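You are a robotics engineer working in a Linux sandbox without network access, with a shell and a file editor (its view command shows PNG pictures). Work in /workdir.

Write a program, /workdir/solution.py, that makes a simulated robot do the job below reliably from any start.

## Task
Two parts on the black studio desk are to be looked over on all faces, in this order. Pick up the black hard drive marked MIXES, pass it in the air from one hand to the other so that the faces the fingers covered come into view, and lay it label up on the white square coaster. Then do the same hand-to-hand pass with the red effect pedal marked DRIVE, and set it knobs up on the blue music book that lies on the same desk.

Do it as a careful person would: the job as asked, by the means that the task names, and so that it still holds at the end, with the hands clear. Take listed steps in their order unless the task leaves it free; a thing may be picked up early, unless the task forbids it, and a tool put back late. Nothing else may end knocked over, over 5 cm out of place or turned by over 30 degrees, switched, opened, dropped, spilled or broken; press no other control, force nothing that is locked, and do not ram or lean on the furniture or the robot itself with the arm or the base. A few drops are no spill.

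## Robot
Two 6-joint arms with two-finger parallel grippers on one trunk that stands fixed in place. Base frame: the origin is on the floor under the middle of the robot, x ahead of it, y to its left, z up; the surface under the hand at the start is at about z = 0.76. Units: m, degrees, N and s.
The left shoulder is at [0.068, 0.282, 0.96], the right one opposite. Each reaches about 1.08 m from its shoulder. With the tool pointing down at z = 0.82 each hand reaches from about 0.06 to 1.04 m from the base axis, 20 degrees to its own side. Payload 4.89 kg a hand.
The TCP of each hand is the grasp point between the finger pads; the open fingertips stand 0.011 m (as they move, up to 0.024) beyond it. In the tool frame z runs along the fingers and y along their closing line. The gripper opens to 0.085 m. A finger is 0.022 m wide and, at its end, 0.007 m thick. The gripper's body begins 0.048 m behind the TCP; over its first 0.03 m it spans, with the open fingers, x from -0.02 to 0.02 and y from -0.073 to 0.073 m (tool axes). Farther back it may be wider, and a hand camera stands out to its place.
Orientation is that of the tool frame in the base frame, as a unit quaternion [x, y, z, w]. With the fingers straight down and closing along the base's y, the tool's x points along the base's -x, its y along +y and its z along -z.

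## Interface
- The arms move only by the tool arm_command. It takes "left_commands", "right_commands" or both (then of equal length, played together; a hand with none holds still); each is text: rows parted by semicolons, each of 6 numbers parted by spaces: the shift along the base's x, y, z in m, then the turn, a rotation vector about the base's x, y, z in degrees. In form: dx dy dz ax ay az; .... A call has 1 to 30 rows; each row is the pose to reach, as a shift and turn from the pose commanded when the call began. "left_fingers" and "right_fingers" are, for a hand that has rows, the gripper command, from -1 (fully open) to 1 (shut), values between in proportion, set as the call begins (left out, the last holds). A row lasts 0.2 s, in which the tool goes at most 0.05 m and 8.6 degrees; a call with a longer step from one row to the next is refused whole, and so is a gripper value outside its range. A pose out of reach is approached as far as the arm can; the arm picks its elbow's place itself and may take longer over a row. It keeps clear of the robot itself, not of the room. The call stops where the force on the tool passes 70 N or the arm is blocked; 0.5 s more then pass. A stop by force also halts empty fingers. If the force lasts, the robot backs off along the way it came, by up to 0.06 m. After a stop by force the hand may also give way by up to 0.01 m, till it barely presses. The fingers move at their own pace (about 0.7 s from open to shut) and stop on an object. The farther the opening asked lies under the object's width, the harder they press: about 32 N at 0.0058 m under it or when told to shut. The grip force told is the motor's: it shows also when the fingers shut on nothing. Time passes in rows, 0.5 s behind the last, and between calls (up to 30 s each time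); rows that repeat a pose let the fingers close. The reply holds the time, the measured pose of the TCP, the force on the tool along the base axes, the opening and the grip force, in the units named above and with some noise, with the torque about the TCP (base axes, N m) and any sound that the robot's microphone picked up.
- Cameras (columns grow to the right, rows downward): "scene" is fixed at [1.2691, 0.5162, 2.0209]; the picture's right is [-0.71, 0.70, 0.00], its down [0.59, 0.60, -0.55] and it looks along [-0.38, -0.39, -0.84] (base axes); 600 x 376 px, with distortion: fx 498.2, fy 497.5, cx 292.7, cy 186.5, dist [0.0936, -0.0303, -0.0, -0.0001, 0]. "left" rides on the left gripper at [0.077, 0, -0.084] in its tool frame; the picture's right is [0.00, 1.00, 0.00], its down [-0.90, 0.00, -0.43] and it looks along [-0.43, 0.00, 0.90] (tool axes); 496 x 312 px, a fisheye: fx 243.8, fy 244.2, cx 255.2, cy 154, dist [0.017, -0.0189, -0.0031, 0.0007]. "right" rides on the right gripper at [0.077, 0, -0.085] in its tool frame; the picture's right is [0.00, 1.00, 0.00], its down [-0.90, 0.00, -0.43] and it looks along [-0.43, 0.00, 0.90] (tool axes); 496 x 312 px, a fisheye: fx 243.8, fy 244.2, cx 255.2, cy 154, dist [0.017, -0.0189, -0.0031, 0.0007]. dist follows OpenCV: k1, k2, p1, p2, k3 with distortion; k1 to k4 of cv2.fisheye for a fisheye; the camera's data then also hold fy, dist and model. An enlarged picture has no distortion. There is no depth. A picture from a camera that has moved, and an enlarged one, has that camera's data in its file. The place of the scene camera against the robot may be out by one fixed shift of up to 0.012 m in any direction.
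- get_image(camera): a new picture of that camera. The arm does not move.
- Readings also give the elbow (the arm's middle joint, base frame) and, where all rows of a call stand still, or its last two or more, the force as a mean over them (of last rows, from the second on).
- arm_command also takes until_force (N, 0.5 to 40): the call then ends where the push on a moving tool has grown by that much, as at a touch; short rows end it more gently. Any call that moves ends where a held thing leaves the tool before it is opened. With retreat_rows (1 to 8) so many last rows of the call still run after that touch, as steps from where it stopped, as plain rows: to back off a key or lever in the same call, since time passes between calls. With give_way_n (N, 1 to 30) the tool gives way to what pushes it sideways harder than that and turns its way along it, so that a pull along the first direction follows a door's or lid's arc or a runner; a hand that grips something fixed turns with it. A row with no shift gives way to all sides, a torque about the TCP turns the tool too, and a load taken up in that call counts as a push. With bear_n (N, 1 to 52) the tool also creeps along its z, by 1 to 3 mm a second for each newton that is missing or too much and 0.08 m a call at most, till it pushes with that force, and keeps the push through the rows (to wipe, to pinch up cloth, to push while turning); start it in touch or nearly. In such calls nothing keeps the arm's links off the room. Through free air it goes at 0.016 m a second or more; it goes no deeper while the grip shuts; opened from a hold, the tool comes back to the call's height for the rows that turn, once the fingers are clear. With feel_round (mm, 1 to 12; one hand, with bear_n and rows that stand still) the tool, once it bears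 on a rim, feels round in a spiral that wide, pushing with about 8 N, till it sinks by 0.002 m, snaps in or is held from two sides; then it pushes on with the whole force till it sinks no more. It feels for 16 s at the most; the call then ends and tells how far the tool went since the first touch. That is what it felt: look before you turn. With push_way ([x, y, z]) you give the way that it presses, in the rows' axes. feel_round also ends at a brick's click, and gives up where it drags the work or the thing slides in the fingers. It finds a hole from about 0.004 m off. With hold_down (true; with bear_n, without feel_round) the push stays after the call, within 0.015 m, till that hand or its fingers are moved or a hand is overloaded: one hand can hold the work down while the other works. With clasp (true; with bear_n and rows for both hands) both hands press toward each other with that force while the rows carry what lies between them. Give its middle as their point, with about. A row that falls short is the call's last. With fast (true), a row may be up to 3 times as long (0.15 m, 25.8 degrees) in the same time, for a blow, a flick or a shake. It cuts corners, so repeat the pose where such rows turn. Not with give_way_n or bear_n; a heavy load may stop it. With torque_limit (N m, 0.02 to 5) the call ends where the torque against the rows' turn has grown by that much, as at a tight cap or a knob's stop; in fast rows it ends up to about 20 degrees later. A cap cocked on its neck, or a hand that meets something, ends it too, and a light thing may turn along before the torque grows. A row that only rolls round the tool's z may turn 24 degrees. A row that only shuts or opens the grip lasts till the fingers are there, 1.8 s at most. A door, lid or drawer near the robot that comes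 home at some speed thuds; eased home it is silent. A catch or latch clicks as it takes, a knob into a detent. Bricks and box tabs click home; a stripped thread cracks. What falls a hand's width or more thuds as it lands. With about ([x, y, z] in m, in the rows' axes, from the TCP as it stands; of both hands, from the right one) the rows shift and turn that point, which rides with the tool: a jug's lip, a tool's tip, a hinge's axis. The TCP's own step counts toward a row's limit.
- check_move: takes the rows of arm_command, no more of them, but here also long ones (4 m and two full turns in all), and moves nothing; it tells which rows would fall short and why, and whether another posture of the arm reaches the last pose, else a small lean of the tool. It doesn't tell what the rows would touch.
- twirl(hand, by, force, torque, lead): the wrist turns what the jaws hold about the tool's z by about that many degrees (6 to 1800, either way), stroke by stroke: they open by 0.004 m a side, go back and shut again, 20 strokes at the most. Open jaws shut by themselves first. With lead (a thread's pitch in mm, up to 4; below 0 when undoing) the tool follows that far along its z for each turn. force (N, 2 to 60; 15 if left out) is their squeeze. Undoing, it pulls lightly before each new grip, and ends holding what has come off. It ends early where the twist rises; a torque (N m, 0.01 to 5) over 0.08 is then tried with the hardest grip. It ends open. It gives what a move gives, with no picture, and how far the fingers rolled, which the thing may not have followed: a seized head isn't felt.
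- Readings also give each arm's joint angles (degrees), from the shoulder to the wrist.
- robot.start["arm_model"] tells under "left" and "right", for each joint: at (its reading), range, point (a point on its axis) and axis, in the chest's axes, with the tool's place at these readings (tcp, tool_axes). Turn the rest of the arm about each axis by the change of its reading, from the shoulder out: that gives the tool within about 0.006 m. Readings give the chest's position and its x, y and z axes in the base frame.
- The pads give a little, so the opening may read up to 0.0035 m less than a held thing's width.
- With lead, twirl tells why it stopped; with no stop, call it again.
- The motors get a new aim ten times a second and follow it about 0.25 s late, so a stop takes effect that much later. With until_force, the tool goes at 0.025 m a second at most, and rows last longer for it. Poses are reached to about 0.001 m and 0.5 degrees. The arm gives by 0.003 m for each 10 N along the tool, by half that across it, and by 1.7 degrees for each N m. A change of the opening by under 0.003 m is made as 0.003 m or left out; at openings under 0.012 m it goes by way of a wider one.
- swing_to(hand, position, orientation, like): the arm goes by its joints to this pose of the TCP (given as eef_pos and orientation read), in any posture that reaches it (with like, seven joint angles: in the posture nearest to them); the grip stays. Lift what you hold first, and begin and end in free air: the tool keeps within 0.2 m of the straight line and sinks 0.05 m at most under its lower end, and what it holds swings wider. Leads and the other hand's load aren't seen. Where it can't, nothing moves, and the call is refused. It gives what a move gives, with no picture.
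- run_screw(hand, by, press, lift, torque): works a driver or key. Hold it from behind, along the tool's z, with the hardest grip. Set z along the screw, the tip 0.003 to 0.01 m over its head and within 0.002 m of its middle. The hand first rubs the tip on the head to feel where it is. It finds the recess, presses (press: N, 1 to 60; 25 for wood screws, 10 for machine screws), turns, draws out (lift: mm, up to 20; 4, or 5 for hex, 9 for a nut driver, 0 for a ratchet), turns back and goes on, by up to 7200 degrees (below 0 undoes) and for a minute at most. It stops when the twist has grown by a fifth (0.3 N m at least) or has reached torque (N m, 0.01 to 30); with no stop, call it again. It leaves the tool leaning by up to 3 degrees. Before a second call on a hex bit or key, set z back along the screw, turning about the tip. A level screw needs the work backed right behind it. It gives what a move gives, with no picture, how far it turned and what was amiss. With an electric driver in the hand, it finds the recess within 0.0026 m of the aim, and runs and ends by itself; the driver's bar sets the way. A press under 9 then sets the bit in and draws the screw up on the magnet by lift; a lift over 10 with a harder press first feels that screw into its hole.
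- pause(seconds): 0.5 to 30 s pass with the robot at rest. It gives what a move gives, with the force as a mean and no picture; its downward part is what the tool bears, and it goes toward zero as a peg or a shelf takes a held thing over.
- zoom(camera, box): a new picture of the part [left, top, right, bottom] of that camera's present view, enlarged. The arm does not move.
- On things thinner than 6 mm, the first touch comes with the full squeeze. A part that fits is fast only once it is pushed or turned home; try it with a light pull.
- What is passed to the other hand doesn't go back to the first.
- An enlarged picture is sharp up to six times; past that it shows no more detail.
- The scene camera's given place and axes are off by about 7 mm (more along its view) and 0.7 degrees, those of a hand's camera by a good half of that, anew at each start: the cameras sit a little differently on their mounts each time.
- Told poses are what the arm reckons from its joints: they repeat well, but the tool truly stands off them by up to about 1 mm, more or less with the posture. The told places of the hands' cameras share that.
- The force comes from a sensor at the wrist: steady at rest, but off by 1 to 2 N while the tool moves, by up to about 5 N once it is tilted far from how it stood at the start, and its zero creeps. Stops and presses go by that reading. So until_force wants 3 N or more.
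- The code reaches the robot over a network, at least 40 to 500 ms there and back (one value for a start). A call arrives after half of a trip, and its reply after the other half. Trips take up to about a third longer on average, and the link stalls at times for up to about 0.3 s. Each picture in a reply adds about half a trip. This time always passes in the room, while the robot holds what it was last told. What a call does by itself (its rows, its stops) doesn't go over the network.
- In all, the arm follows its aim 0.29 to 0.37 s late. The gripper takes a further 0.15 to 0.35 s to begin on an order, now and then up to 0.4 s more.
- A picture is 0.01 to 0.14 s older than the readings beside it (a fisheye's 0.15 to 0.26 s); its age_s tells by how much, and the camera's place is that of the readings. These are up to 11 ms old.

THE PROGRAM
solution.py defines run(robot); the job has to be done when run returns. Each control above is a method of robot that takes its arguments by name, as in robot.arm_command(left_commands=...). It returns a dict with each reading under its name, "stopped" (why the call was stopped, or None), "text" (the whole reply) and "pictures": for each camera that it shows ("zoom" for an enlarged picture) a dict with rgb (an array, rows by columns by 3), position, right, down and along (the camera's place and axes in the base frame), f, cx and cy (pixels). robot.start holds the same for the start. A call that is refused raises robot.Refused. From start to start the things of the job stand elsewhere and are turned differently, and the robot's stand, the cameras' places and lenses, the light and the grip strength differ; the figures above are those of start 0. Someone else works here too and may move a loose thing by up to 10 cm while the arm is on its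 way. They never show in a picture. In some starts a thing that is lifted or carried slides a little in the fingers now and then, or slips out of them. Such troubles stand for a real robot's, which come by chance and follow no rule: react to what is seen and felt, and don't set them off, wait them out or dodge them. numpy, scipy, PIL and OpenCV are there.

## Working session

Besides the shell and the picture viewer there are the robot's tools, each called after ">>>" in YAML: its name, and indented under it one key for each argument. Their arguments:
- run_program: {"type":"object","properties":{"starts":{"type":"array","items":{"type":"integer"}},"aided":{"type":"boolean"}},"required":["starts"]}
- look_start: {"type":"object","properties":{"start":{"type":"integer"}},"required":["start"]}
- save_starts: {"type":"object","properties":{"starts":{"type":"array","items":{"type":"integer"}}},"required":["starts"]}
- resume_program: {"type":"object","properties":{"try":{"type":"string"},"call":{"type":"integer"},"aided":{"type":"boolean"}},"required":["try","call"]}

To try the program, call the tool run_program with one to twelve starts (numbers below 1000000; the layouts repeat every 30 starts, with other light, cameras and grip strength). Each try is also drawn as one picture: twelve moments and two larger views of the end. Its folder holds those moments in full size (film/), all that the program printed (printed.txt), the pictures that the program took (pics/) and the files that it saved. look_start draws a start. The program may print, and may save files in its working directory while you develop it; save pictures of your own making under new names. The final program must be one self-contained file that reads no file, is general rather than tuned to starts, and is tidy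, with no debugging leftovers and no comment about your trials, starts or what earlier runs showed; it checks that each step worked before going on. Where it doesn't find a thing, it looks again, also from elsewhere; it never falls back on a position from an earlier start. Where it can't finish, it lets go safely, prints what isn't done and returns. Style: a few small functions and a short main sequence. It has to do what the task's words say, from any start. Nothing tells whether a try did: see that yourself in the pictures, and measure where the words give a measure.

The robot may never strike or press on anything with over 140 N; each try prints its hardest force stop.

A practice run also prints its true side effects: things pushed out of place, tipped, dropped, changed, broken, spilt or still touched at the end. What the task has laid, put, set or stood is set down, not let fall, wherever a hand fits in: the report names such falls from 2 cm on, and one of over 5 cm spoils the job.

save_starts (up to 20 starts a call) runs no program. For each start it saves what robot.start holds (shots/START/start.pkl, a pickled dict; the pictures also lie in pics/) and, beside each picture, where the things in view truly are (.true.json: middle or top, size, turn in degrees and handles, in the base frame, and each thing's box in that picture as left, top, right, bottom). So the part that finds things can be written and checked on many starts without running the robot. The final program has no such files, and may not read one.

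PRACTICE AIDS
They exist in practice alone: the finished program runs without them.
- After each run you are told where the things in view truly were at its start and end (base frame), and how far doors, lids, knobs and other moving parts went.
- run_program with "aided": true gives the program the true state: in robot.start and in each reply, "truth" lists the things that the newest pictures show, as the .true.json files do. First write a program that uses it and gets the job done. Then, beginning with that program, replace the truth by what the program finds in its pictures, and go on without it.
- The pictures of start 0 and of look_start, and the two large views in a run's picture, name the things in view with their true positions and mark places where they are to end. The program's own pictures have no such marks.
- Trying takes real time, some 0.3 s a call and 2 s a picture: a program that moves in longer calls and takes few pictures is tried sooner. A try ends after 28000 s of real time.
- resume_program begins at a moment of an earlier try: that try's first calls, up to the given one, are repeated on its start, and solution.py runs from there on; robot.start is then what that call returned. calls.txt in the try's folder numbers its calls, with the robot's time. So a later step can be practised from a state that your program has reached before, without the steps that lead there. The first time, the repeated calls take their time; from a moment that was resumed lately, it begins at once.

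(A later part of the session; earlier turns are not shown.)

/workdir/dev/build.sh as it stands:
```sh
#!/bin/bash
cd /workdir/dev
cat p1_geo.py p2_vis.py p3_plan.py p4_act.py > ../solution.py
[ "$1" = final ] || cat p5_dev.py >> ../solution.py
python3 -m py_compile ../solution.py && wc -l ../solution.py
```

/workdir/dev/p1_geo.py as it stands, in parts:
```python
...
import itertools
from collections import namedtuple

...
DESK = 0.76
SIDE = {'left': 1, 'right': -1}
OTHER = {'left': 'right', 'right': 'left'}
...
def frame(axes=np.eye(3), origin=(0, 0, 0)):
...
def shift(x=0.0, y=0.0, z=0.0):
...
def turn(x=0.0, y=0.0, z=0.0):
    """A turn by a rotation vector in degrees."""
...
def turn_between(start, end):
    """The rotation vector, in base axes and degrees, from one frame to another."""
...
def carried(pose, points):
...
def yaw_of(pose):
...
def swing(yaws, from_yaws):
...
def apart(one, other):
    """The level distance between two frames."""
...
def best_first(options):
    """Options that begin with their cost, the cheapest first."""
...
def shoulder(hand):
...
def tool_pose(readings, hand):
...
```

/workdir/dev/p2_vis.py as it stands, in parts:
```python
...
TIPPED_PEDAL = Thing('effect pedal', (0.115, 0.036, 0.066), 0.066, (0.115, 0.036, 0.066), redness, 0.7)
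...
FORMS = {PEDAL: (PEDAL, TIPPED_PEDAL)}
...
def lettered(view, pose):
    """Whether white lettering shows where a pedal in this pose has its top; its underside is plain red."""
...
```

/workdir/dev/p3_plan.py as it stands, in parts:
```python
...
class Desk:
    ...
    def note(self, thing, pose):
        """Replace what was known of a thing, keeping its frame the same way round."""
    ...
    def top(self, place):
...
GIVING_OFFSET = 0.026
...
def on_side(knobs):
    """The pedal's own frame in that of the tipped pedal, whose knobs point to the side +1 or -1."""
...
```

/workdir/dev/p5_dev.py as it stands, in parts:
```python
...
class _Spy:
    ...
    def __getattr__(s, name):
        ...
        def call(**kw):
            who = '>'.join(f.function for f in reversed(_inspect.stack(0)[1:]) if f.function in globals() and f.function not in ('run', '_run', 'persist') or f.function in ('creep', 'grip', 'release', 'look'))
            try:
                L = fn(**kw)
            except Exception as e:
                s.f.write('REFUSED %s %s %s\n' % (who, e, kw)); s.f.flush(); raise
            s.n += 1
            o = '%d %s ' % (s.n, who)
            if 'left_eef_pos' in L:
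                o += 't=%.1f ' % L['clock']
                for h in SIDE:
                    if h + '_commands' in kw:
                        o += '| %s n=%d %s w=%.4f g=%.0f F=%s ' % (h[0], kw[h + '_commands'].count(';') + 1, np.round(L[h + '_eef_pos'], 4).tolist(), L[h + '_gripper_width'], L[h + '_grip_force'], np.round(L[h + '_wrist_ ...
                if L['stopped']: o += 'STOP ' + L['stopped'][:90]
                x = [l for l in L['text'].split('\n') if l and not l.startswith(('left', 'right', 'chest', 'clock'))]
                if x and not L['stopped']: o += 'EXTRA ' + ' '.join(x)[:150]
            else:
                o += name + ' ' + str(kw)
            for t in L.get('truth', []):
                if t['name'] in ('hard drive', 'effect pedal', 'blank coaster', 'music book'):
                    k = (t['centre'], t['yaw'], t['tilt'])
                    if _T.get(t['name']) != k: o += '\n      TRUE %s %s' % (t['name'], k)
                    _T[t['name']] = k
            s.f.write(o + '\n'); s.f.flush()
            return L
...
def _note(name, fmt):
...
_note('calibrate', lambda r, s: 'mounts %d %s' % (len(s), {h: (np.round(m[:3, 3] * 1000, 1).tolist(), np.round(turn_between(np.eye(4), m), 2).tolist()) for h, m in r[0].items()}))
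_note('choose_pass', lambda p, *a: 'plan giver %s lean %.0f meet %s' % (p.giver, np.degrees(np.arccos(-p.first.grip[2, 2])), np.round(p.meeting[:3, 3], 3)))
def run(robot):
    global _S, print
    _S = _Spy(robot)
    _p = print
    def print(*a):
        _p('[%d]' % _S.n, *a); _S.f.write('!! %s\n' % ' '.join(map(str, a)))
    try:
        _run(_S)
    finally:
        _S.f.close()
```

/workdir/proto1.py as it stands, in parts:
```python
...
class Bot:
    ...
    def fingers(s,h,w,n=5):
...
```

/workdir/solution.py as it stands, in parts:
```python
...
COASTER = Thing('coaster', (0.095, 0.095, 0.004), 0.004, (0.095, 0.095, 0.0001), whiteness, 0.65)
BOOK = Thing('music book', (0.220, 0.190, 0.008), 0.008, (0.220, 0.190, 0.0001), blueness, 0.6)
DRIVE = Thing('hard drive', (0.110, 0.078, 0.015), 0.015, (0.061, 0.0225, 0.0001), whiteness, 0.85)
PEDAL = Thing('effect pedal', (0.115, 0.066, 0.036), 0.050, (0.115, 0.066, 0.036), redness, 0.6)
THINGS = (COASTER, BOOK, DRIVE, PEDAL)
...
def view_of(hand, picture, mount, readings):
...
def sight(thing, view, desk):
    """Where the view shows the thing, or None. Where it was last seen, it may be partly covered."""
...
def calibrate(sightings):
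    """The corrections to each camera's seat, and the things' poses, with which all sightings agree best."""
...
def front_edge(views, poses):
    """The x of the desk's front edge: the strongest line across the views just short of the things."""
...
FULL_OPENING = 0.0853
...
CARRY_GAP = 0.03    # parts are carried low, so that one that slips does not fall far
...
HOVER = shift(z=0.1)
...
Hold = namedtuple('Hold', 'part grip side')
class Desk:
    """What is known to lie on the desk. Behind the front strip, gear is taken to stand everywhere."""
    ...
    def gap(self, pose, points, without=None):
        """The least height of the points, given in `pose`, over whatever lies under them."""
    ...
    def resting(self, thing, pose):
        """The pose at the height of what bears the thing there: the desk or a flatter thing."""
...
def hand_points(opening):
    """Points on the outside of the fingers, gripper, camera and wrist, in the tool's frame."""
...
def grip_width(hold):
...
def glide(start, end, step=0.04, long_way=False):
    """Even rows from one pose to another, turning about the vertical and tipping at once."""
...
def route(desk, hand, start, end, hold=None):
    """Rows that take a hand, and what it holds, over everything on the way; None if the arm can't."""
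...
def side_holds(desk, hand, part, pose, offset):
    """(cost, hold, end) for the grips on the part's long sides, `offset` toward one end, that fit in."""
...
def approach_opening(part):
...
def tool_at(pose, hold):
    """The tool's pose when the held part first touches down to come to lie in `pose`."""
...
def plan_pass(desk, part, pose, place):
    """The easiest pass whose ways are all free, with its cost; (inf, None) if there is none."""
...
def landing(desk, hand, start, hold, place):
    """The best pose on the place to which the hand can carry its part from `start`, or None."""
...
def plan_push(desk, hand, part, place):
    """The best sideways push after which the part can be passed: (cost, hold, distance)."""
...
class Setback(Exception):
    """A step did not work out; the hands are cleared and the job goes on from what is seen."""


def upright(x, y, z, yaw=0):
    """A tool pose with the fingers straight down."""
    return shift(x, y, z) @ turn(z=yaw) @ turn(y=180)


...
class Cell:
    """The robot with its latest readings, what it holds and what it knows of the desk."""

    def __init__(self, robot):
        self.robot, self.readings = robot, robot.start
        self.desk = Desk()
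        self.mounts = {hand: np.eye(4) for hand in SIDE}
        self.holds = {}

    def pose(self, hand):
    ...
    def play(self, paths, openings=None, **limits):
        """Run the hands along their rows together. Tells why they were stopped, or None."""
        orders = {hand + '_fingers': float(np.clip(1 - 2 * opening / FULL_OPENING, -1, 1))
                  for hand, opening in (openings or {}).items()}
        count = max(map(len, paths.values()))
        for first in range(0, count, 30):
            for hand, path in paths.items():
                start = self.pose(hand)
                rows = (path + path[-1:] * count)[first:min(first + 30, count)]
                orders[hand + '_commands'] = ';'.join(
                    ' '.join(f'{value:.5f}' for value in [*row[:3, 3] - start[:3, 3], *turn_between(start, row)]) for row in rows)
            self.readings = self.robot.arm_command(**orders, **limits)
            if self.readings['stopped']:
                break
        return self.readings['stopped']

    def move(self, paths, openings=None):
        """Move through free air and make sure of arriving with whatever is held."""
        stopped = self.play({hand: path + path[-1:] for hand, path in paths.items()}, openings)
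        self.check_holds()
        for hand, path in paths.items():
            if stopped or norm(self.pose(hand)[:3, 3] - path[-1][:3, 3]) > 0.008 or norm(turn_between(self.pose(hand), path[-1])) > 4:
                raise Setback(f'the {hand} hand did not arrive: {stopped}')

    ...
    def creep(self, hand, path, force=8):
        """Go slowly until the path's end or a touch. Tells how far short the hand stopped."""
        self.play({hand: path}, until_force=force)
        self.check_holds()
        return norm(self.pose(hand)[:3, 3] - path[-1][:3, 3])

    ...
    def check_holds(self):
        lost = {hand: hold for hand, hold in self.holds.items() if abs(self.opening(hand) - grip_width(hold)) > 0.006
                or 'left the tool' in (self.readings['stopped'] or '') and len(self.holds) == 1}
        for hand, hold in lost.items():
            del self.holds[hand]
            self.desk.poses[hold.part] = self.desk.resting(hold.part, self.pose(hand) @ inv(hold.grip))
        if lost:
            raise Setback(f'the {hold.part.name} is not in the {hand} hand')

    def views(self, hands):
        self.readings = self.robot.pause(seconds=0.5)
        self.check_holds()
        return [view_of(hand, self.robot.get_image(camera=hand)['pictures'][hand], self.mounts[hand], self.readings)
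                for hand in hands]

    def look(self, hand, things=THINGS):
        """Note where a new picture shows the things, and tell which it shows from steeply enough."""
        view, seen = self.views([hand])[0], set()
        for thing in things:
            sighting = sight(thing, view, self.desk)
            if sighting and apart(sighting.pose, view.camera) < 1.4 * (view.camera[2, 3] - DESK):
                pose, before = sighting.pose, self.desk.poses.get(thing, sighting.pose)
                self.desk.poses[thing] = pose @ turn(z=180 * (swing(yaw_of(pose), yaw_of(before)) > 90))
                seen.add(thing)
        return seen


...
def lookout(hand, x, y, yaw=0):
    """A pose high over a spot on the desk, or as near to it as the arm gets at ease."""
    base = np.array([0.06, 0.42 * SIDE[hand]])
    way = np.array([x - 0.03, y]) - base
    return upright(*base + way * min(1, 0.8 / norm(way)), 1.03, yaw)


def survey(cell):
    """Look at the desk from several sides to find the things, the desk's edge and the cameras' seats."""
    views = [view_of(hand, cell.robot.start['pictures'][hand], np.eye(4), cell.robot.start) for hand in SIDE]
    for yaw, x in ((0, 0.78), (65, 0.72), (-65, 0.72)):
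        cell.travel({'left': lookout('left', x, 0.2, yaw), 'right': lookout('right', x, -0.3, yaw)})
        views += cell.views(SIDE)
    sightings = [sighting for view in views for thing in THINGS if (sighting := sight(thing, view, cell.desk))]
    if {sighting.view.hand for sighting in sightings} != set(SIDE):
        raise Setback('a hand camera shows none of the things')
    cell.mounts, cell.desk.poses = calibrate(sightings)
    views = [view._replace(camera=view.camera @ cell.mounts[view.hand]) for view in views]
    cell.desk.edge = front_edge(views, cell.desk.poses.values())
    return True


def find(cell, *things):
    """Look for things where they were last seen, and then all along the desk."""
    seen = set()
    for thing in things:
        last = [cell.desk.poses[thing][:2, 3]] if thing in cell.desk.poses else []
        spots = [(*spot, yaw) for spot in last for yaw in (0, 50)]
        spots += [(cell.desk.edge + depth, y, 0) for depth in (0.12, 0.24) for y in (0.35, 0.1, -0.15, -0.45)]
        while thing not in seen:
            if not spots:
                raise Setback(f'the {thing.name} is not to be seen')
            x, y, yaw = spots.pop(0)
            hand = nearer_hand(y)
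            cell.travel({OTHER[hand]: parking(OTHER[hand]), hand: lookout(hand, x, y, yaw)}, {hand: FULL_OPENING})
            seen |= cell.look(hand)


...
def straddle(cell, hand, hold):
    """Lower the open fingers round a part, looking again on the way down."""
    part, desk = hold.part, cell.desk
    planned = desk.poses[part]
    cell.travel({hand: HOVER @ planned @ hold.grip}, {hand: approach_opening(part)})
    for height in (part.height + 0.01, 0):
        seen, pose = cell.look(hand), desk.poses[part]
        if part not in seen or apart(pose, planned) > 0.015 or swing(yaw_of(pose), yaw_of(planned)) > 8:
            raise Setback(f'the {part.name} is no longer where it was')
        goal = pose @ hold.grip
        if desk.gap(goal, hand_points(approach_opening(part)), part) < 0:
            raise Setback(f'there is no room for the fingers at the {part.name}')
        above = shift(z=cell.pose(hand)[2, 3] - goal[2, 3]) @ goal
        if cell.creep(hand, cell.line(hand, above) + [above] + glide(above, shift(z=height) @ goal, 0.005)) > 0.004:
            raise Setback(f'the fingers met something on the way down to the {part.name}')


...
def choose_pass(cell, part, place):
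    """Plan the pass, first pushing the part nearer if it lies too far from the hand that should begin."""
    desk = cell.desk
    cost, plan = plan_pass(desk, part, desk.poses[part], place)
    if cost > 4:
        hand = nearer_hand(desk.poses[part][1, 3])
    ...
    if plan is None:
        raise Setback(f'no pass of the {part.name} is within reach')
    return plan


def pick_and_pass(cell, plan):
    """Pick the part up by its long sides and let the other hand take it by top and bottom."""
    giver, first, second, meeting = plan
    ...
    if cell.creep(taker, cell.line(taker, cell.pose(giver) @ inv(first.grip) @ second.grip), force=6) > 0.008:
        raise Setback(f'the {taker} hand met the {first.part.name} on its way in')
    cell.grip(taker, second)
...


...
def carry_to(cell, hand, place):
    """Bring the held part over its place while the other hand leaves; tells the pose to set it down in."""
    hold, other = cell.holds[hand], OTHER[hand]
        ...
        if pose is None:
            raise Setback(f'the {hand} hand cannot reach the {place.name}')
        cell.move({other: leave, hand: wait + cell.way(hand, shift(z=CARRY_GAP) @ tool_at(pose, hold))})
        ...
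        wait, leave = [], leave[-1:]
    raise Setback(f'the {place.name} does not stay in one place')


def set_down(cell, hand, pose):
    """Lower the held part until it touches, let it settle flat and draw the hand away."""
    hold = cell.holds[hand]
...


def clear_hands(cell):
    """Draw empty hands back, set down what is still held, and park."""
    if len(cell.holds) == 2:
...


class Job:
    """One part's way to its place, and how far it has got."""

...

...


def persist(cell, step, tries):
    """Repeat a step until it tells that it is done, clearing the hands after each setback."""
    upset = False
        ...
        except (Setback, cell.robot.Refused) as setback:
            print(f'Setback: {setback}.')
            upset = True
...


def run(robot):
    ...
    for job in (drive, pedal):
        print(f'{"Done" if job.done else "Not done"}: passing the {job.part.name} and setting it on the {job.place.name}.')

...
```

```bash
cd /workdir/dev && cat > p4_act.py <<'EOF'

# ---------------------------------------------------------------- the robot

class Setback(Exception):
    """A step did not work out; the hands are cleared and the job goes on from what is seen."""
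    patience = 4


class Slip(Setback):
    """A part is no longer between the fingers."""
    patience = 12


def upright(x, y, z, yaw=0):
    """A tool pose with the fingers straight down."""
    return shift(x, y, z) @ turn(z=yaw) @ turn(y=180)


def parking(hand):
    return upright(0.43, 0.46 * SIDE[hand], 1.02)


def lookout(hand, x, y, yaw=0):
    """A pose high over a spot on the desk, or as near to it as the arm gets at ease."""
    base = shoulder(hand)[:2, 3]
    way = np.array([x - 0.03, y]) - base
    return upright(*base + way * min(1, 0.8 / norm(way)), 1.03, yaw)


def rows_text(start, rows):
    numbers = ([*row[:3, 3] - start[:3, 3], *turn_between(start, row)] for row in rows)
    return ';'.join(' '.join(f'{number:.5f}' for number in row) for row in numbers)


class Cell:
    """The robot with its latest readings, what it holds and what it knows of the desk."""

    def __init__(self, robot):
        self.robot, self.readings = robot, robot.start
        self.desk = Desk()
        self.mounts = {hand: np.eye(4) for hand in SIDE}
        self.holds, self.first_hands = {}, {}

    def pose(self, hand):
        return tool_pose(self.readings, hand)

    def opening(self, hand):
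        return self.readings[hand + '_gripper_width']

    def play(self, paths, openings=None, **limits):
        """Run the hands along their rows together. Tells why they were stopped, or None."""
        orders = {hand + '_fingers': float(np.clip(1 - 2 * opening / FULL_OPENING, -1, 1))
                  for hand, opening in (openings or {}).items()}
        count = max(map(len, paths.values()))
        for first in range(0, count, 30):
            for hand, path in paths.items():
                rows = (path + path[-1:] * count)[first:min(first + 30, count)]
                orders[hand + '_commands'] = rows_text(self.pose(hand), rows)
            self.readings = self.robot.arm_command(**orders, **limits)
            if self.readings['stopped']:
                break
        return self.readings['stopped']

    def move(self, paths, openings=None):
        """Move through free air and make sure of arriving with whatever is held."""
        stopped = self.play({hand: path + path[-1:] for hand, path in paths.items()}, openings)
        self.check_holds()
        for hand, path in paths.items():
            pose, goal = self.pose(hand), path[-1]
            if stopped or norm(pose[:3, 3] - goal[:3, 3]) > 0.008 or norm(turn_between(pose, goal)) > 4:
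                raise Setback(f'the {hand} hand did not arrive')

    def way(self, hand, end, start=None):
        path = route(self.desk, hand, self.pose(hand) if start is None else start, end, self.holds.get(hand))
        if path is None:
            raise Setback(f'there is no way for the {hand} hand')
        return path

    def travel(self, ends, openings=None):
        self.move({hand: self.way(hand, end) for hand, end in ends.items()}, openings)

    def go_alone(self, hand, end, opening):
        """Take one hand to a pose while the other keeps out of the way."""
        self.travel({OTHER[hand]: parking(OTHER[hand]), hand: end}, {hand: opening})

    def creep(self, hand, path, force=8):
        """Go slowly until the path's end or a touch. Tells how far short the hand stopped."""
        self.play({hand: path}, until_force=force)
        self.check_holds()
        return norm(self.pose(hand)[:3, 3] - path[-1][:3, 3])

    def line(self, hand, end, step=0.006):
        return glide(self.pose(hand), end, step)

    def set_fingers(self, hand, opening):
        self.play({hand: [self.pose(hand)]}, {hand: opening})

    def grip(self, hand, hold):
        self.set_fingers(hand, grip_width(hold) - 0.015)
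        self.holds[hand] = hold
        self.check_holds()
        self.first_hands.setdefault(hold.part, hand)

    def release(self, hand, opening):
        del self.holds[hand]
        self.set_fingers(hand, opening)

    def check_holds(self):
        felt_leaving = 'left the tool' in (self.readings['stopped'] or '') and len(self.holds) == 1
        for hand, hold in self.holds.items():
            if felt_leaving or abs(self.opening(hand) - grip_width(hold)) > 0.006:
                del self.holds[hand]
                self.desk.note(hold.part, self.desk.resting(hold.part, self.pose(hand) @ inv(hold.grip)))
                raise Slip(f'the {hold.part.name} is not in the {hand} hand')

    def views(self, *hands):
        self.readings = self.robot.pause(seconds=0.5)
        self.check_holds()
        return [view_of(hand, self.robot.get_image(camera=hand)['pictures'][hand], self.mounts[hand], self.readings)
                for hand in hands]

    def look(self, hand, things=THINGS):
        """Note where a new picture shows the things, and tell which it shows from steeply enough."""
        (view,), seen = self.views(hand), set()
        for thing in things:
            sightings = [sighting for form in FORMS.get(thing, [thing]) if (sighting := sight(form, view, self.desk))]
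            best = max(sightings, key=lambda sighting: sighting.share, default=None)
            if best and apart(best.pose, view.camera) < 1.4 * (view.camera[2, 3] - DESK):
                self.desk.note(best.thing, best.pose)
                seen |= {thing, best.thing}
        return seen


# ---------------------------------------------------------------- steps

def nearer_hand(pose):
    return 'left' if pose[1, 3] > 0 else 'right'


def survey(cell):
    """Look at the desk from several sides to find the things, the desk's edge and the cameras' seats."""
    views = [view_of(hand, cell.robot.start['pictures'][hand], np.eye(4), cell.robot.start) for hand in SIDE]
    for yaw, x in ((0, 0.78), (65, 0.72), (-65, 0.72)):
        cell.travel({'left': lookout('left', x, 0.2, yaw), 'right': lookout('right', x, -0.3, yaw)})
        views += cell.views(*SIDE)
    sightings = [sighting for view in views for thing in THINGS if (sighting := sight(thing, view, cell.desk))]
    if {sighting.view.hand for sighting in sightings} != set(SIDE):
        raise Setback('a hand camera shows none of the things')
    cell.mounts, poses = calibrate(sightings)
    views = [view._replace(camera=view.camera @ cell.mounts[view.hand]) for view in views]
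    cell.desk = Desk(poses, front_edge(views, poses.values()))
    return True


def find(cell, *things):
    """Look for things where they were last seen, and then all along the desk."""
    desk, seen = cell.desk, set()
    for thing in things:
        spots = [desk.poses[desk.form(thing)]] if desk.form(thing) else []
        spots = [(spot, yaw) for spot in spots for yaw in (0, 50, -50)]
        spots += [(shift(desk.edge + depth, y), 0) for depth in (0.12, 0.24) for y in (0.35, 0.1, -0.15, -0.45)]
        while thing not in seen:
            if not spots:
                raise Setback(f'the {thing.name} is not to be seen')
            spot, yaw = spots.pop(0)
            hand = nearer_hand(spot)
            cell.go_alone(hand, lookout(hand, *spot[:2, 3], yaw), FULL_OPENING)
            seen |= cell.look(hand)


def straddle(cell, hand, hold):
    """Lower the open fingers round a part, looking again on the way down."""
    part, desk = hold.part, cell.desk
    planned = desk.poses[part]
    cell.travel({hand: HOVER @ planned @ hold.grip}, {hand: approach_opening(part)})
    for height in (part.height + 0.01, 0):
        seen, pose = cell.look(hand), desk.poses.get(part)
        if part not in seen or pose is None or apart(pose, planned) > 0.015 or swing(yaw_of(pose), yaw_of(planned)) > 8:
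            raise Setback(f'the {part.name} is no longer where it was')
        goal = pose @ hold.grip
        if desk.gap(goal, hand_points(approach_opening(part)), part) < 0:
            raise Setback(f'there is no room for the fingers at the {part.name}')
        above = shift(z=cell.pose(hand)[2, 3] - goal[2, 3]) @ goal
        if cell.creep(hand, cell.line(hand, above) + [above] + glide(above, shift(z=height) @ goal, 0.005)) > 0.004:
            raise Setback(f'the fingers met something on the way down to the {part.name}')


def push_closer(cell, push):
    """Slide a part along between open fingers, without taking hold of it."""
    hand, hold, moves = push
    cell.travel({OTHER[hand]: parking(OTHER[hand])})
    straddle(cell, hand, hold)
    cell.creep(hand, [cell.desk.poses[hold.part] @ move @ hold.grip for move in moves], force=15)
    cell.desk.note(hold.part, cell.desk.resting(hold.part, cell.pose(hand) @ inv(hold.grip)))
    cell.move({hand: cell.line(hand, HOVER @ cell.pose(hand), 0.02)})


def pick_and_pass(cell, plan):
    """Pick the part up by its long sides and let the other hand take it by top and bottom."""
    giver, first, second, meeting = plan
    taker, take = OTHER[giver], meeting @ second.grip
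    waiting = frame(take[:3, :3], parking(taker)[:3, 3] + (0.06, 0, -0.05))
    cell.travel({giver: parking(giver), taker: waiting}, {taker: grip_width(second) + 0.04})
    straddle(cell, giver, first)
    cell.grip(giver, first)
    carry = cell.way(giver, meeting @ first.grip)
    approach = cell.way(taker, take @ shift(z=-0.1)) + glide(take @ shift(z=-0.1), take @ shift(z=-0.035), 0.025)
    cell.move({giver: carry, taker: [cell.pose(taker)] * max(0, len(carry) + 5 - len(approach)) + approach})
    if cell.creep(taker, cell.line(taker, cell.pose(giver) @ inv(first.grip) @ second.grip), force=6) > 0.008:
        raise Setback(f'the {taker} hand met the {first.part.name} on its way in')
    cell.grip(taker, second)
    cell.release(giver, approach_opening(first.part))
    cell.check_holds()


def hand_over(cell, part, place):
    """Pass the part and tell which hand has it; None if it first had to be pushed within easy reach."""
    desk, first_hand = cell.desk, cell.first_hands.get(part)
    pose = desk.poses[part]
    cost, plan = plan_pass(desk, part, pose, place, first_hand)
    push = cost > 4 and plan_push(desk, part, first_hand or OTHER[nearer_hand(desk.poses[place])], GIVING_OFFSET)
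    if push and plan_pass(desk, part, pose @ push.moves[-1], place, first_hand)[0] + 2 <= cost:
        push_closer(cell, push)
        return None
    if plan is None:
        raise Setback(f'no pass of the {part.name} is within reach')
    pick_and_pass(cell, plan)
    return OTHER[plan.giver]


def knob_side(cell, hand):
    """To which side the knobs of the tipped pedal point, from a slanting look at its nearer face."""
    pose = cell.desk.poses[TIPPED_PEDAL]
    near = np.sign((inv(pose) @ shoulder(hand))[1, 3])
    cell.go_alone(hand, lookout(hand, *(pose @ shift(y=0.1 * near))[:2, 3], yaw_of(pose) - 90 * near), FULL_OPENING)
    sighting = sight(TIPPED_PEDAL, *cell.views(hand), cell.desk)
    if not sighting or swing(yaw_of(sighting.pose), yaw_of(pose)) > 20:
        raise Setback('the tipped pedal is no longer where it was')
    return near if lettered(sighting.view, sighting.pose @ on_side(near)) else -near


def pick_again(cell, hand, part, middle):
    """Take up a part that has slipped or lies askew, so that it can be set down upright on a spot.

    Tells whether the hand has it, or the part first had to be pushed within reach."""
    desk, form = cell.desk, cell.desk.form(part)
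    knobs = knob_side(cell, hand) if form is TIPPED_PEDAL else 0
    for _, hold, _ in best_first(side_holds(desk, hand, form, desk.poses[form])):
        held = Hold(part, inv(on_side(knobs)) @ hold.grip, -knobs) if knobs else hold
        if landing(desk, hand, desk.poses[form] @ hold.grip, held, middle) is not None:
            cell.travel({OTHER[hand]: parking(OTHER[hand])})
            straddle(cell, hand, hold)
            cell.grip(hand, held)
            return True
    push = plan_push(desk, form, hand, 0)
    if not push:
        raise Setback(f'the {hand} hand cannot take up the {part.name}')
    push_closer(cell, push)
    return False


def carry_to(cell, hand, place):
    """Bring the held part over its place while the other hand leaves; tells the pose to set it down in."""
    desk, hold, other = cell.desk, cell.holds[hand], OTHER[hand]
    leave = cell.line(other, cell.pose(other) @ shift(z=-0.07 * (cell.pose(other)[2, 3] < DESK + 0.15)), 0.025)
    wait, leave = [cell.pose(hand)] * (len(leave) + 1), leave + cell.way(other, parking(other), leave[-1])
    for _ in range(3):
        middle = desk.top(place)
        pose = landing(desk, hand, cell.pose(hand), hold, middle)
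        if pose is None:
            raise Setback(f'the {hand} hand cannot reach the {place.name}')
        cell.move({other: leave, hand: wait + cell.way(hand, shift(z=CARRY_GAP) @ tool_at(pose, hold))})
        cell.look(hand, [place])
        if apart(desk.top(place), middle) < 0.006:
            return pose
        wait, leave = [], leave[-1:]
    raise Setback(f'the {place.name} does not stay in one place')


def set_down(cell, hand, pose):
    """Lower the held part until it touches, let it settle flat and draw the hand away."""
    hold = cell.holds[hand]
    near, beyond = (shift(z=z) @ tool_at(pose, hold) for z in (0.012, -0.01))
    cell.creep(hand, cell.line(hand, near, 0.005) + glide(near, beyond, 0.002), force=4)
    cell.desk.note(hold.part, pose)
    if hold.side:
        cell.release(hand, grip_width(hold) + 0.015)
        cell.set_fingers(hand, grip_width(hold) + 0.04)
        tips = carried(cell.pose(hand), hand_points(cell.opening(hand)))
        low = shift(z=pose[2, 3] + 0.002 - tips[:, 2].min()) @ cell.pose(hand)
        out = shift(*0.03 * hold.side * pose[:3, 1]) @ low
        cell.move({hand: cell.line(hand, low, 0.003) + glide(low, out, 0.004) + glide(out, out @ shift(z=-0.04), 0.015)})
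    else:
        cell.release(hand, approach_opening(hold.part))
    cell.move({hand: cell.line(hand, HOVER @ cell.pose(hand), 0.02)})


def put_back(cell, hand):
    """Set the held part down upright on what lies under it."""
    hold = cell.holds[hand]
    under = cell.desk.resting(hold.part, cell.pose(hand) @ inv(hold.grip))
    pose = landing(cell.desk, hand, cell.pose(hand), hold, under)
    pose = under if pose is None else pose
    cell.travel({hand: shift(z=CARRY_GAP) @ tool_at(pose, hold)})
    set_down(cell, hand, pose)


def clear_hands(cell):
    """Draw empty hands back, set down what is still held, and park."""
    if len(cell.holds) == 2:
        taker = next(hand for hand, hold in cell.holds.items() if hold.side)
        cell.release(taker, cell.opening(taker) + 0.02)
    for hand in sorted(SIDE, key=lambda hand: hand in cell.holds):
        if hand in cell.holds:
            put_back(cell, hand)
        back = cell.pose(hand)
        if back[2, 3] < DESK + 0.15:
            cell.set_fingers(hand, cell.opening(hand) + 0.02)
            back = back @ shift(z=-0.06)
        cell.move({hand: cell.line(hand, back, 0.02) + cell.way(hand, parking(hand), back)})
    return True


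class Job:
    """One part's way to its place, and how far it has got."""

    def __init__(self, part, place):
        self.part, self.place = part, place
        self.taker, self.laid, self.done = None, False, False

    def step(self, cell):
        """Look, then do the next thing that is missing. Tells whether nothing was."""
        part, place, desk = self.part, self.place, cell.desk
        self.done = False
        find(cell, part, place)
        in_place = part in desk.poses and apart(desk.poses[part], desk.poses[place]) < 0.13 * place.size[1]
        self.laid = self.done = self.laid and in_place
        if not self.done and self.take(cell):
            set_down(cell, self.taker, carry_to(cell, self.taker, place))
            self.laid = True
        return self.done

    def take(self, cell):
        """Work toward having the part in its second hand, and tell whether it is there."""
        part, desk = self.part, cell.desk
        if self.taker:
            return pick_again(cell, self.taker, part, desk.top(self.place))
        if desk.form(part) is TIPPED_PEDAL:
            pose = desk.poses[TIPPED_PEDAL]
            hand = cell.first_hands.get(part, nearer_hand(pose))
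            if pick_again(cell, hand, part, pose):
                put_back(cell, hand)
            return False
        self.taker = hand_over(cell, part, self.place)
        return bool(self.taker)


def persist(cell, step):
    """Repeat a step until it tells that it is done, clearing the hands after each setback."""
    upset, setbacks = False, Counter()
    for _ in range(25):
        try:
            if upset:
                clear_hands(cell)
            upset = False
            if step(cell):
                return True
        except (Setback, cell.robot.Refused) as setback:
            print(f'Setback: {setback}.')
            upset = True
            setbacks[str(setback)] += 1
            if setbacks[str(setback)] >= getattr(setback, 'patience', Setback.patience):
                break
    return False


def run(robot):
    cell = Cell(robot)
    drive, pedal = Job(DRIVE, COASTER), Job(PEDAL, BOOK)
    for step in (survey, drive.step, pedal.step, drive.step):    # the drive gets a last look, to see that it stayed
        if not persist(cell, step):
            break
    persist(cell, clear_hands)
    for job in (drive, pedal):
        print(f'{"Done" if job.done else "Not done"}: passing the {job.part.name} and setting it on the {job.place.name}.')
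EOF
sed -i 's/from collections import namedtuple/from collections import Counter, namedtuple/' p1_geo.py
python3 - <<'EOF'
s=open('p5_dev.py').read()
a=s.index("_note('choose_pass'"); b=s.index("def run(robot)")
s=s[:a]+'''_note('plan_pass', lambda r, d, part, pose, *a: 'plan at %s cost %.1f ' % (np.round(pose[:2, 3], 3), r[0]) + (r[1] and 'giver %s lean %.0f meet %s' % (r[1].giver, np.degrees(np.arccos(-r[1].first.grip[2, 2])), np.round(r[1].meeting[:3, 3], 3)) or ''))
_note('plan_push', lambda r, *a: 'plan push %s' % (r and (r.hand, round(yaw_of(r.moves[-1])), np.round(r.moves[-1][:2, 3], 2)),))
_note('knob_side', lambda r, *a: 'plan knobs %d' % r)
'''+s[b:]
open('p5_dev.py','w').write(s)
EOF
./build.sh; python3 -m pyflakes ../solution.py 2>&1 | head; sed -n 55,75p ../runs/008_start3/calls.txt | tr '\n' ';'
```

```text
980 ../solution.py
python3.13: No module named pyflakes
55 121.7 s get_image;56 127.2 s arm_command;57 128.8 s arm_command;58 132.7 s arm_command;59 135.0 s arm_command;60 136.8 s arm_command;61 138.3 s arm_command;62 141.6 s arm_command;63 143.0 s arm_command;64 145.9 s arm_command;65 147.4 s arm_command;66 151.7 s arm_command;67 154.7 s arm_command;68 155.9 s pause;69 156.1 s get_image;70 160.0 s arm_command;71 161.2 s pause;72 161.4 s get_image;73 165.9 s arm_command;74 167.2 s pause;75 167.3 s get_image;
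```

```bash
cd /workdir/dev && ./build.sh && cat >> ../solution.py <<'EOF'

_init = Job.__init__
def _i(self, part, place):
    _init(self, part, place)
    if part is DRIVE: self.taker, self.laid = 'left', True
    else: self.taker = 'right'
Job.__init__ = _i
EOF
```

```text
980 ../solution.py
```

>>> resume_program:
  try: "008_start3"
  call: 66
  aided: true

```text
start 3: the program crashed; ended at 152 s after 0 calls; force stops 0; side effects: stompbox tipped; picture: runs/009_start3/film.png
truly, at the start (base frame, m): hard drive middle [0.604, 0.151, 0.767], turned -69.0 degrees; blank coaster middle [0.732, 0.305, 0.762], turned 57.0 degrees; effect pedal middle [0.776, -0.061, 0.785], turned 2.0 degrees; music book middle [0.727, -0.374, 0.764], turned -60.0 degrees; computer mouse middle [0.89, -0.133, 0.779], turned -70.0 degrees; keyboard enter button middle [0.841, 0.092, 0.781], slid to -0.0 (shut 0.0, open 0.003); keyboard space button middle [0.866, 0.271, 0.781], slid to -0.0 (shut 0.0, open 0.003); note box middle [1.08, -0.19, 0.915], turned -90.0 degrees; computer keyboard middle [0.905, 0.225, 0.772], turned -98.0 degrees; desk clock middle [1.1, -0.285, 0.917], turned -100.0 degrees; mixer delete button middle [0.757, 0.529, 0.802], slid to -0.0 (shut 0.0, open 0.003); power conditioner main switch middle [1.016, 0.015, 0.911], turned to 36.0 degrees (shut 0.0, open 36.0); mixer export button middle [0.737, 0.557, 0.802], slid to -0.0 (shut 0.0, open 0.003)
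truly, at the end (base frame, m): hard drive middle [0.737, 0.302, 0.771], turned -114.0 degrees; blank coaster middle [0.732, 0.305, 0.762], turned 57.0 degrees; effect pedal middle [0.769, -0.134, 0.793], turned -143.0 degrees; music book middle [0.727, -0.374, 0.764], turned -60.0 degrees; mixer piano fader middle [0.661, 0.653, 0.808], slid to 0.0 (shut 0.0, open 0.05); mixer mic fader middle [0.64, 0.685, 0.808], slid to 0.0 (shut 0.0, open 0.05); mixer click button middle [0.717, 0.586, 0.802], slid to -0.0 (shut 0.0, open 0.003); mixer main fader middle [0.704, 0.637, 0.808], slid to 0.025 (shut 0.0, open 0.05); mixer export button middle [0.737, 0.557, 0.802], slid to -0.0 (shut 0.0, open 0.003); mixer delete button middle [0.757, 0.529, 0.802], slid to -0.0 (shut 0.0, open 0.003); mixer record button middle [0.752, 0.611, 0.802], slid to -0.0 (shut 0.0, open 0.003); desk microphone middle [0.69, -0.78, 0.927], turned -90.0 degrees; mixer stop button middle [0.772, 0.582, 0.802], slid to -0.0 (shut 0.0, open 0.003); mixer play button middle [0.792, 0.553, 0.802], slid to -0.0 (shut 0.0, open 0.003); desk mixer middle [0.75, 0.64, 0.781], turned -55.0 degrees; mixer phantom power switch middle [0.746, 0.686, 0.814], turned to -0.0 degrees (shut 0.0, open 36.0)
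truly, parts that move: keyboard enter button slides from 0 (shut) to 3 (open) mm: -0 at the start, -0 to -0 on the way, -0 at the end; keyboard space button slides from 0 (shut) to 3 (open) mm: -0 at the start, -0 to -0 on the way, -0 at the end; mixer delete button slides from 0 (shut) to 3 (open) mm: -0 at the start, -0 to -0 on the way, -0 at the end; power conditioner main switch turns from 0 (shut) to 36 (open) degrees: 36 at the start, 36 to 36 on the way, 36 at the end; mixer export button slides from 0 (shut) to 3 (open) mm: -0 at the start, -0 to -0 on the way, -0 at the end; mixer play button slides from 0 (shut) to 3 (open) mm: -0 at the start, -0 to -0 on the way, -0 at the end; mixer piano fader slides from 0 (shut) to 50 (open) mm: 0 at the start, 0 to 0 on the way, 0 at the end; mixer click button slides from 0 (shut) to 3 (open) mm: -0 at the start, -0 to -0 on the way, -0 at the end
Traceback (most recent call last):
  File "solution.py", line 978, in run
    _run(_S)
    ~~~~^^^^
  File "solution.py", line 915, in run
    if not persist(cell, step):
           ~~~~~~~^^^^^^^^^^^^
  File "solution.py", line 900, in persist
    if step(cell):
       ~~~~^^^^^^
  File "solution.py", line 676, in survey
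    views = [view_of(hand, cell.robot.start['pictures'][hand], np.eye(4), cell.robot.start) for hand in SIDE]
                           ~~~~~~~~~~~~~~~~~~~~~~~~~~~~^^^^^^
KeyError: 'left'
```

```bash
cd /workdir/dev && python3 - <<'EOF'
s=open('p4_act.py').read()
s=s.replace("""    views = [view_of(hand, cell.robot.start['pictures'][hand], np.eye(4), cell.robot.start) for hand in SIDE]
""","""    start = cell.robot.start
    views = [view_of(hand, picture, np.eye(4), start) for hand, picture in start['pictures'].items() if hand in SIDE]
""")
open('p4_act.py','w').write(s)
EOF
cat > resume_pedal.py <<'EOF'

_init = Job.__init__
def _i(self, part, place):
    _init(self, part, place)
    if part is DRIVE: self.taker, self.laid = 'left', True
    else: self.taker = 'right'
Job.__init__ = _i
EOF
./build.sh && cat resume_pedal.py >> ../solution.py; grep -n "start\['pictures'\]" ../solution.py
```

```text
981 ../solution.py
677:    views = [view_of(hand, picture, np.eye(4), start) for hand, picture in start['pictures'].items() if hand in SIDE]
```

>>> resume_program:
  try: "008_start3"
  call: 66
  aided: true

```text
start 3: the program ran to its end; ended at 249 s after 49 calls; force stops 0; side effects: none; picture: runs/010_start3/film.png
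truly, at the start (base frame, m): hard drive middle [0.604, 0.151, 0.767], turned -69.0 degrees; blank coaster middle [0.732, 0.305, 0.762], turned 57.0 degrees; effect pedal middle [0.776, -0.061, 0.785], turned 2.0 degrees; music book middle [0.727, -0.374, 0.764], turned -60.0 degrees; computer mouse middle [0.89, -0.133, 0.779], turned -70.0 degrees; keyboard enter button middle [0.841, 0.092, 0.781], slid to -0.0 (shut 0.0, open 0.003); keyboard space button middle [0.866, 0.271, 0.781], slid to -0.0 (shut 0.0, open 0.003); note box middle [1.08, -0.19, 0.915], turned -90.0 degrees; computer keyboard middle [0.905, 0.225, 0.772], turned -98.0 degrees; desk clock middle [1.1, -0.285, 0.917], turned -100.0 degrees; mixer delete button middle [0.757, 0.529, 0.802], slid to -0.0 (shut 0.0, open 0.003); power conditioner main switch middle [1.016, 0.015, 0.911], turned to 36.0 degrees (shut 0.0, open 36.0); mixer export button middle [0.737, 0.557, 0.802], slid to -0.0 (shut 0.0, open 0.003)
truly, at the end (base frame, m): hard drive middle [0.737, 0.302, 0.771], turned -114.0 degrees; blank coaster middle [0.732, 0.305, 0.762], turned 57.0 degrees; effect pedal middle [0.732, -0.369, 0.793], turned 30.0 degrees; music book middle [0.727, -0.374, 0.764], turned -60.0 degrees; mixer piano fader middle [0.661, 0.653, 0.808], slid to 0.0 (shut 0.0, open 0.05); mixer mic fader middle [0.64, 0.685, 0.808], slid to 0.0 (shut 0.0, open 0.05); mixer click button middle [0.717, 0.586, 0.802], slid to -0.0 (shut 0.0, open 0.003); mixer main fader middle [0.704, 0.637, 0.808], slid to 0.025 (shut 0.0, open 0.05); mixer export button middle [0.737, 0.557, 0.802], slid to -0.0 (shut 0.0, open 0.003); mixer delete button middle [0.757, 0.529, 0.802], slid to -0.0 (shut 0.0, open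 0.003); mixer record button middle [0.752, 0.611, 0.802], slid to -0.0 (shut 0.0, open 0.003); desk microphone middle [0.69, -0.78, 0.927], turned -90.0 degrees; mixer stop button middle [0.772, 0.582, 0.802], slid to -0.0 (shut 0.0, open 0.003); mixer play button middle [0.792, 0.553, 0.802], slid to -0.0 (shut 0.0, open 0.003); desk mixer middle [0.75, 0.64, 0.781], turned -55.0 degrees; mixer phantom power switch middle [0.746, 0.686, 0.814], turned to -0.0 degrees (shut 0.0, open 36.0)
truly, parts that move: keyboard enter button slides from 0 (shut) to 3 (open) mm: -0 at the start, -0 to -0 on the way, -0 at the end; keyboard space button slides from 0 (shut) to 3 (open) mm: -0 at the start, -0 to -0 on the way, -0 at the end; mixer delete button slides from 0 (shut) to 3 (open) mm: -0 at the start, -0 to -0 on the way, -0 at the end; power conditioner main switch turns from 0 (shut) to 36 (open) degrees: 36 at the start, 36 to 36 on the way, 36 at the end; mixer export button slides from 0 (shut) to 3 (open) mm: -0 at the start, -0 to -0 on the way, -0 at the end; mixer mic fader slides from 0 (shut) to 50 (open) mm: 0 at the start, 0 to 0 on the way, 0 at the end; mixer click button slides from 0 (shut) to 3 (open) mm: -0 at the start, -0 to -0 on the way, -0 at the end; mixer record button slides from 0 (shut) to 3 (open) mm: -0 at the start, -0 to -0 on the way, -0 at the end
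[49] Done: passing the hard drive and setting it on the coaster.
[49] Done: passing the effect pedal and setting it on the music book.
```

```bash
cd /workdir && cut -c1-170 runs/010_start3/trace.txt | grep -v "# saw" | sed -n 18,70p; cd dev; ./build.sh
```

```text
   # edge 0.578
13 find t=177.1 | l n=10 [0.7086, 0.3015, 1.0295] w=0.0852 g=0 F=[1, -1, 0] | r n=10 [0.4297, -0.4597, 1.0192] w=0.0408 g=0 F=[0, 0, 0] 
14 find>look t=178.3 
15 find>look get_image {'camera': 'left'}
16 find t=181.5 | l n=3 [0.668, 0.3503, 1.03] w=0.0852 g=0 F=[1, 0, 0] | r n=3 [0.4298, -0.4601, 1.0203] w=0.0408 g=0 F=[0, 0, 0] 
17 find>look t=182.7 
18 find>look get_image {'camera': 'left'}
19 find t=187.2 | l n=9 [0.6678, 0.1002, 1.0305] w=0.0852 g=0 F=[0, 0, 0] | r n=9 [0.4302, -0.4596, 1.0204] w=0.0408 g=0 F=[-1, 0, 0] 
20 find>look t=188.4 
21 find>look get_image {'camera': 'left'}
22 pick_again>knob_side t=193.8 | l n=14 [0.4301, 0.4602, 1.0195] w=0.0852 g=0 F=[0, 0, 0] | r n=14 [0.6462, -0.189, 1.03] w=0.0852 g=0 F=[-1, 0, 0] 
23 pick_again>knob_side t=195.0 
24 pick_again>knob_side get_image {'camera': 'right'}
   # plan knobs -1
25 pick_again t=196.9 | l n=2 [0.4302, 0.46, 1.0205] w=0.0852 g=0 F=[0, 0, 0] 
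26 pick_again>straddle t=200.3 | r n=13 [0.7631, -0.1375, 0.9247] w=0.0504 g=0 F=[-1, 0, 0] 
27 pick_again>straddle>look t=201.6 
28 pick_again>straddle>look get_image {'camera': 'right'}
29 pick_again>straddle>creep t=205.5 | r n=7 [0.7643, -0.139, 0.9016] w=0.0504 g=0 F=[0, 0, 0] 
30 pick_again>straddle>look t=206.7 
31 pick_again>straddle>look get_image {'camera': 'right'}
32 pick_again>straddle>creep t=212.8 | r n=18 [0.7636, -0.1386, 0.8246] w=0.0504 g=0 F=[0, 0, 0] 
33 pick_again>grip t=214.5 | r n=1 [0.7636, -0.1386, 0.8245] w=0.0360 g=20 F=[0, 0, 0] 
      TRUE effect pedal ([0.769, -0.134, 0.793], 30.0, 90)
34 carry_to t=218.0 | l n=13 [0.4303, 0.46, 1.0196] w=0.0852 g=0 F=[1, 0, 0] | r n=13 [0.7187, -0.3776, 0.8382] w=0.0360 g=20 F=[-4, 2, -3] 
      TRUE effect pedal ([0.748, -0.36, 0.826], 29.0, 33)
35 carry_to>look t=219.2 
36 carry_to>look get_image {'camera': 'right'}
37 set_down>creep t=222.8 | r n=14 [0.7189, -0.3779, 0.8192] w=0.0360 g=20 F=[-4, 2, -3] STOP stopped in row 11 (right hand): the force on the tool changed by as much as 
      TRUE effect pedal ([0.748, -0.36, 0.807], 30.0, 32)
38 set_down>release t=224.2 | r n=1 [0.719, -0.3779, 0.8192] w=0.0508 g=0 F=[-5, 2, -2] 
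      TRUE effect pedal ([0.744, -0.362, 0.805], 30.0, 26)
39 set_down t=225.9 | r n=1 [0.719, -0.3779, 0.819] w=0.0760 g=0 F=[-4, 2, -2] 
      TRUE effect pedal ([0.738, -0.366, 0.801], 30.0, 15)
40 set_down t=229.6 | r n=14 [0.6635, -0.4096, 0.837] w=0.0760 g=0 F=[-4, 2, -1] 
      TRUE effect pedal ([0.732, -0.369, 0.793], 30.0, 0)
41 set_down t=231.6 | r n=6 [0.6635, -0.4092, 0.9372] w=0.0756 g=0 F=[-4, 2, -1] 
42 find t=235.1 | l n=13 [0.4303, 0.4602, 1.0196] w=0.0852 g=0 F=[0, 0, 0] | r n=13 [0.6996, -0.3714, 1.0303] w=0.0852 g=0 F=[-1, 0, -1] 
43 find>look t=236.3 
44 find>look get_image {'camera': 'right'}
45 find t=241.1 | l n=11 [0.706, 0.2983, 1.0305] w=0.0852 g=0 F=[0, 0, 0] | r n=11 [0.4301, -0.4598, 1.0191] w=0.0852 g=0 F=[0, 0, 0] 
46 find>look t=242.3 
47 find>look get_image {'camera': 'left'}
48 clear_hands t=247.2 | l n=12 [0.4302, 0.4604, 1.0193] w=0.0852 g=0 F=[0, 0, 0] 
49 clear_hands t=248.6 | r n=3 [0.43, -0.4599, 1.0202] w=0.0852 g=0 F=[0, 0, 0] 
!! Done: passing the hard drive and setting it on the coaster.
!! Done: passing the effect pedal and setting it on the music book.
981 ../solution.py
```

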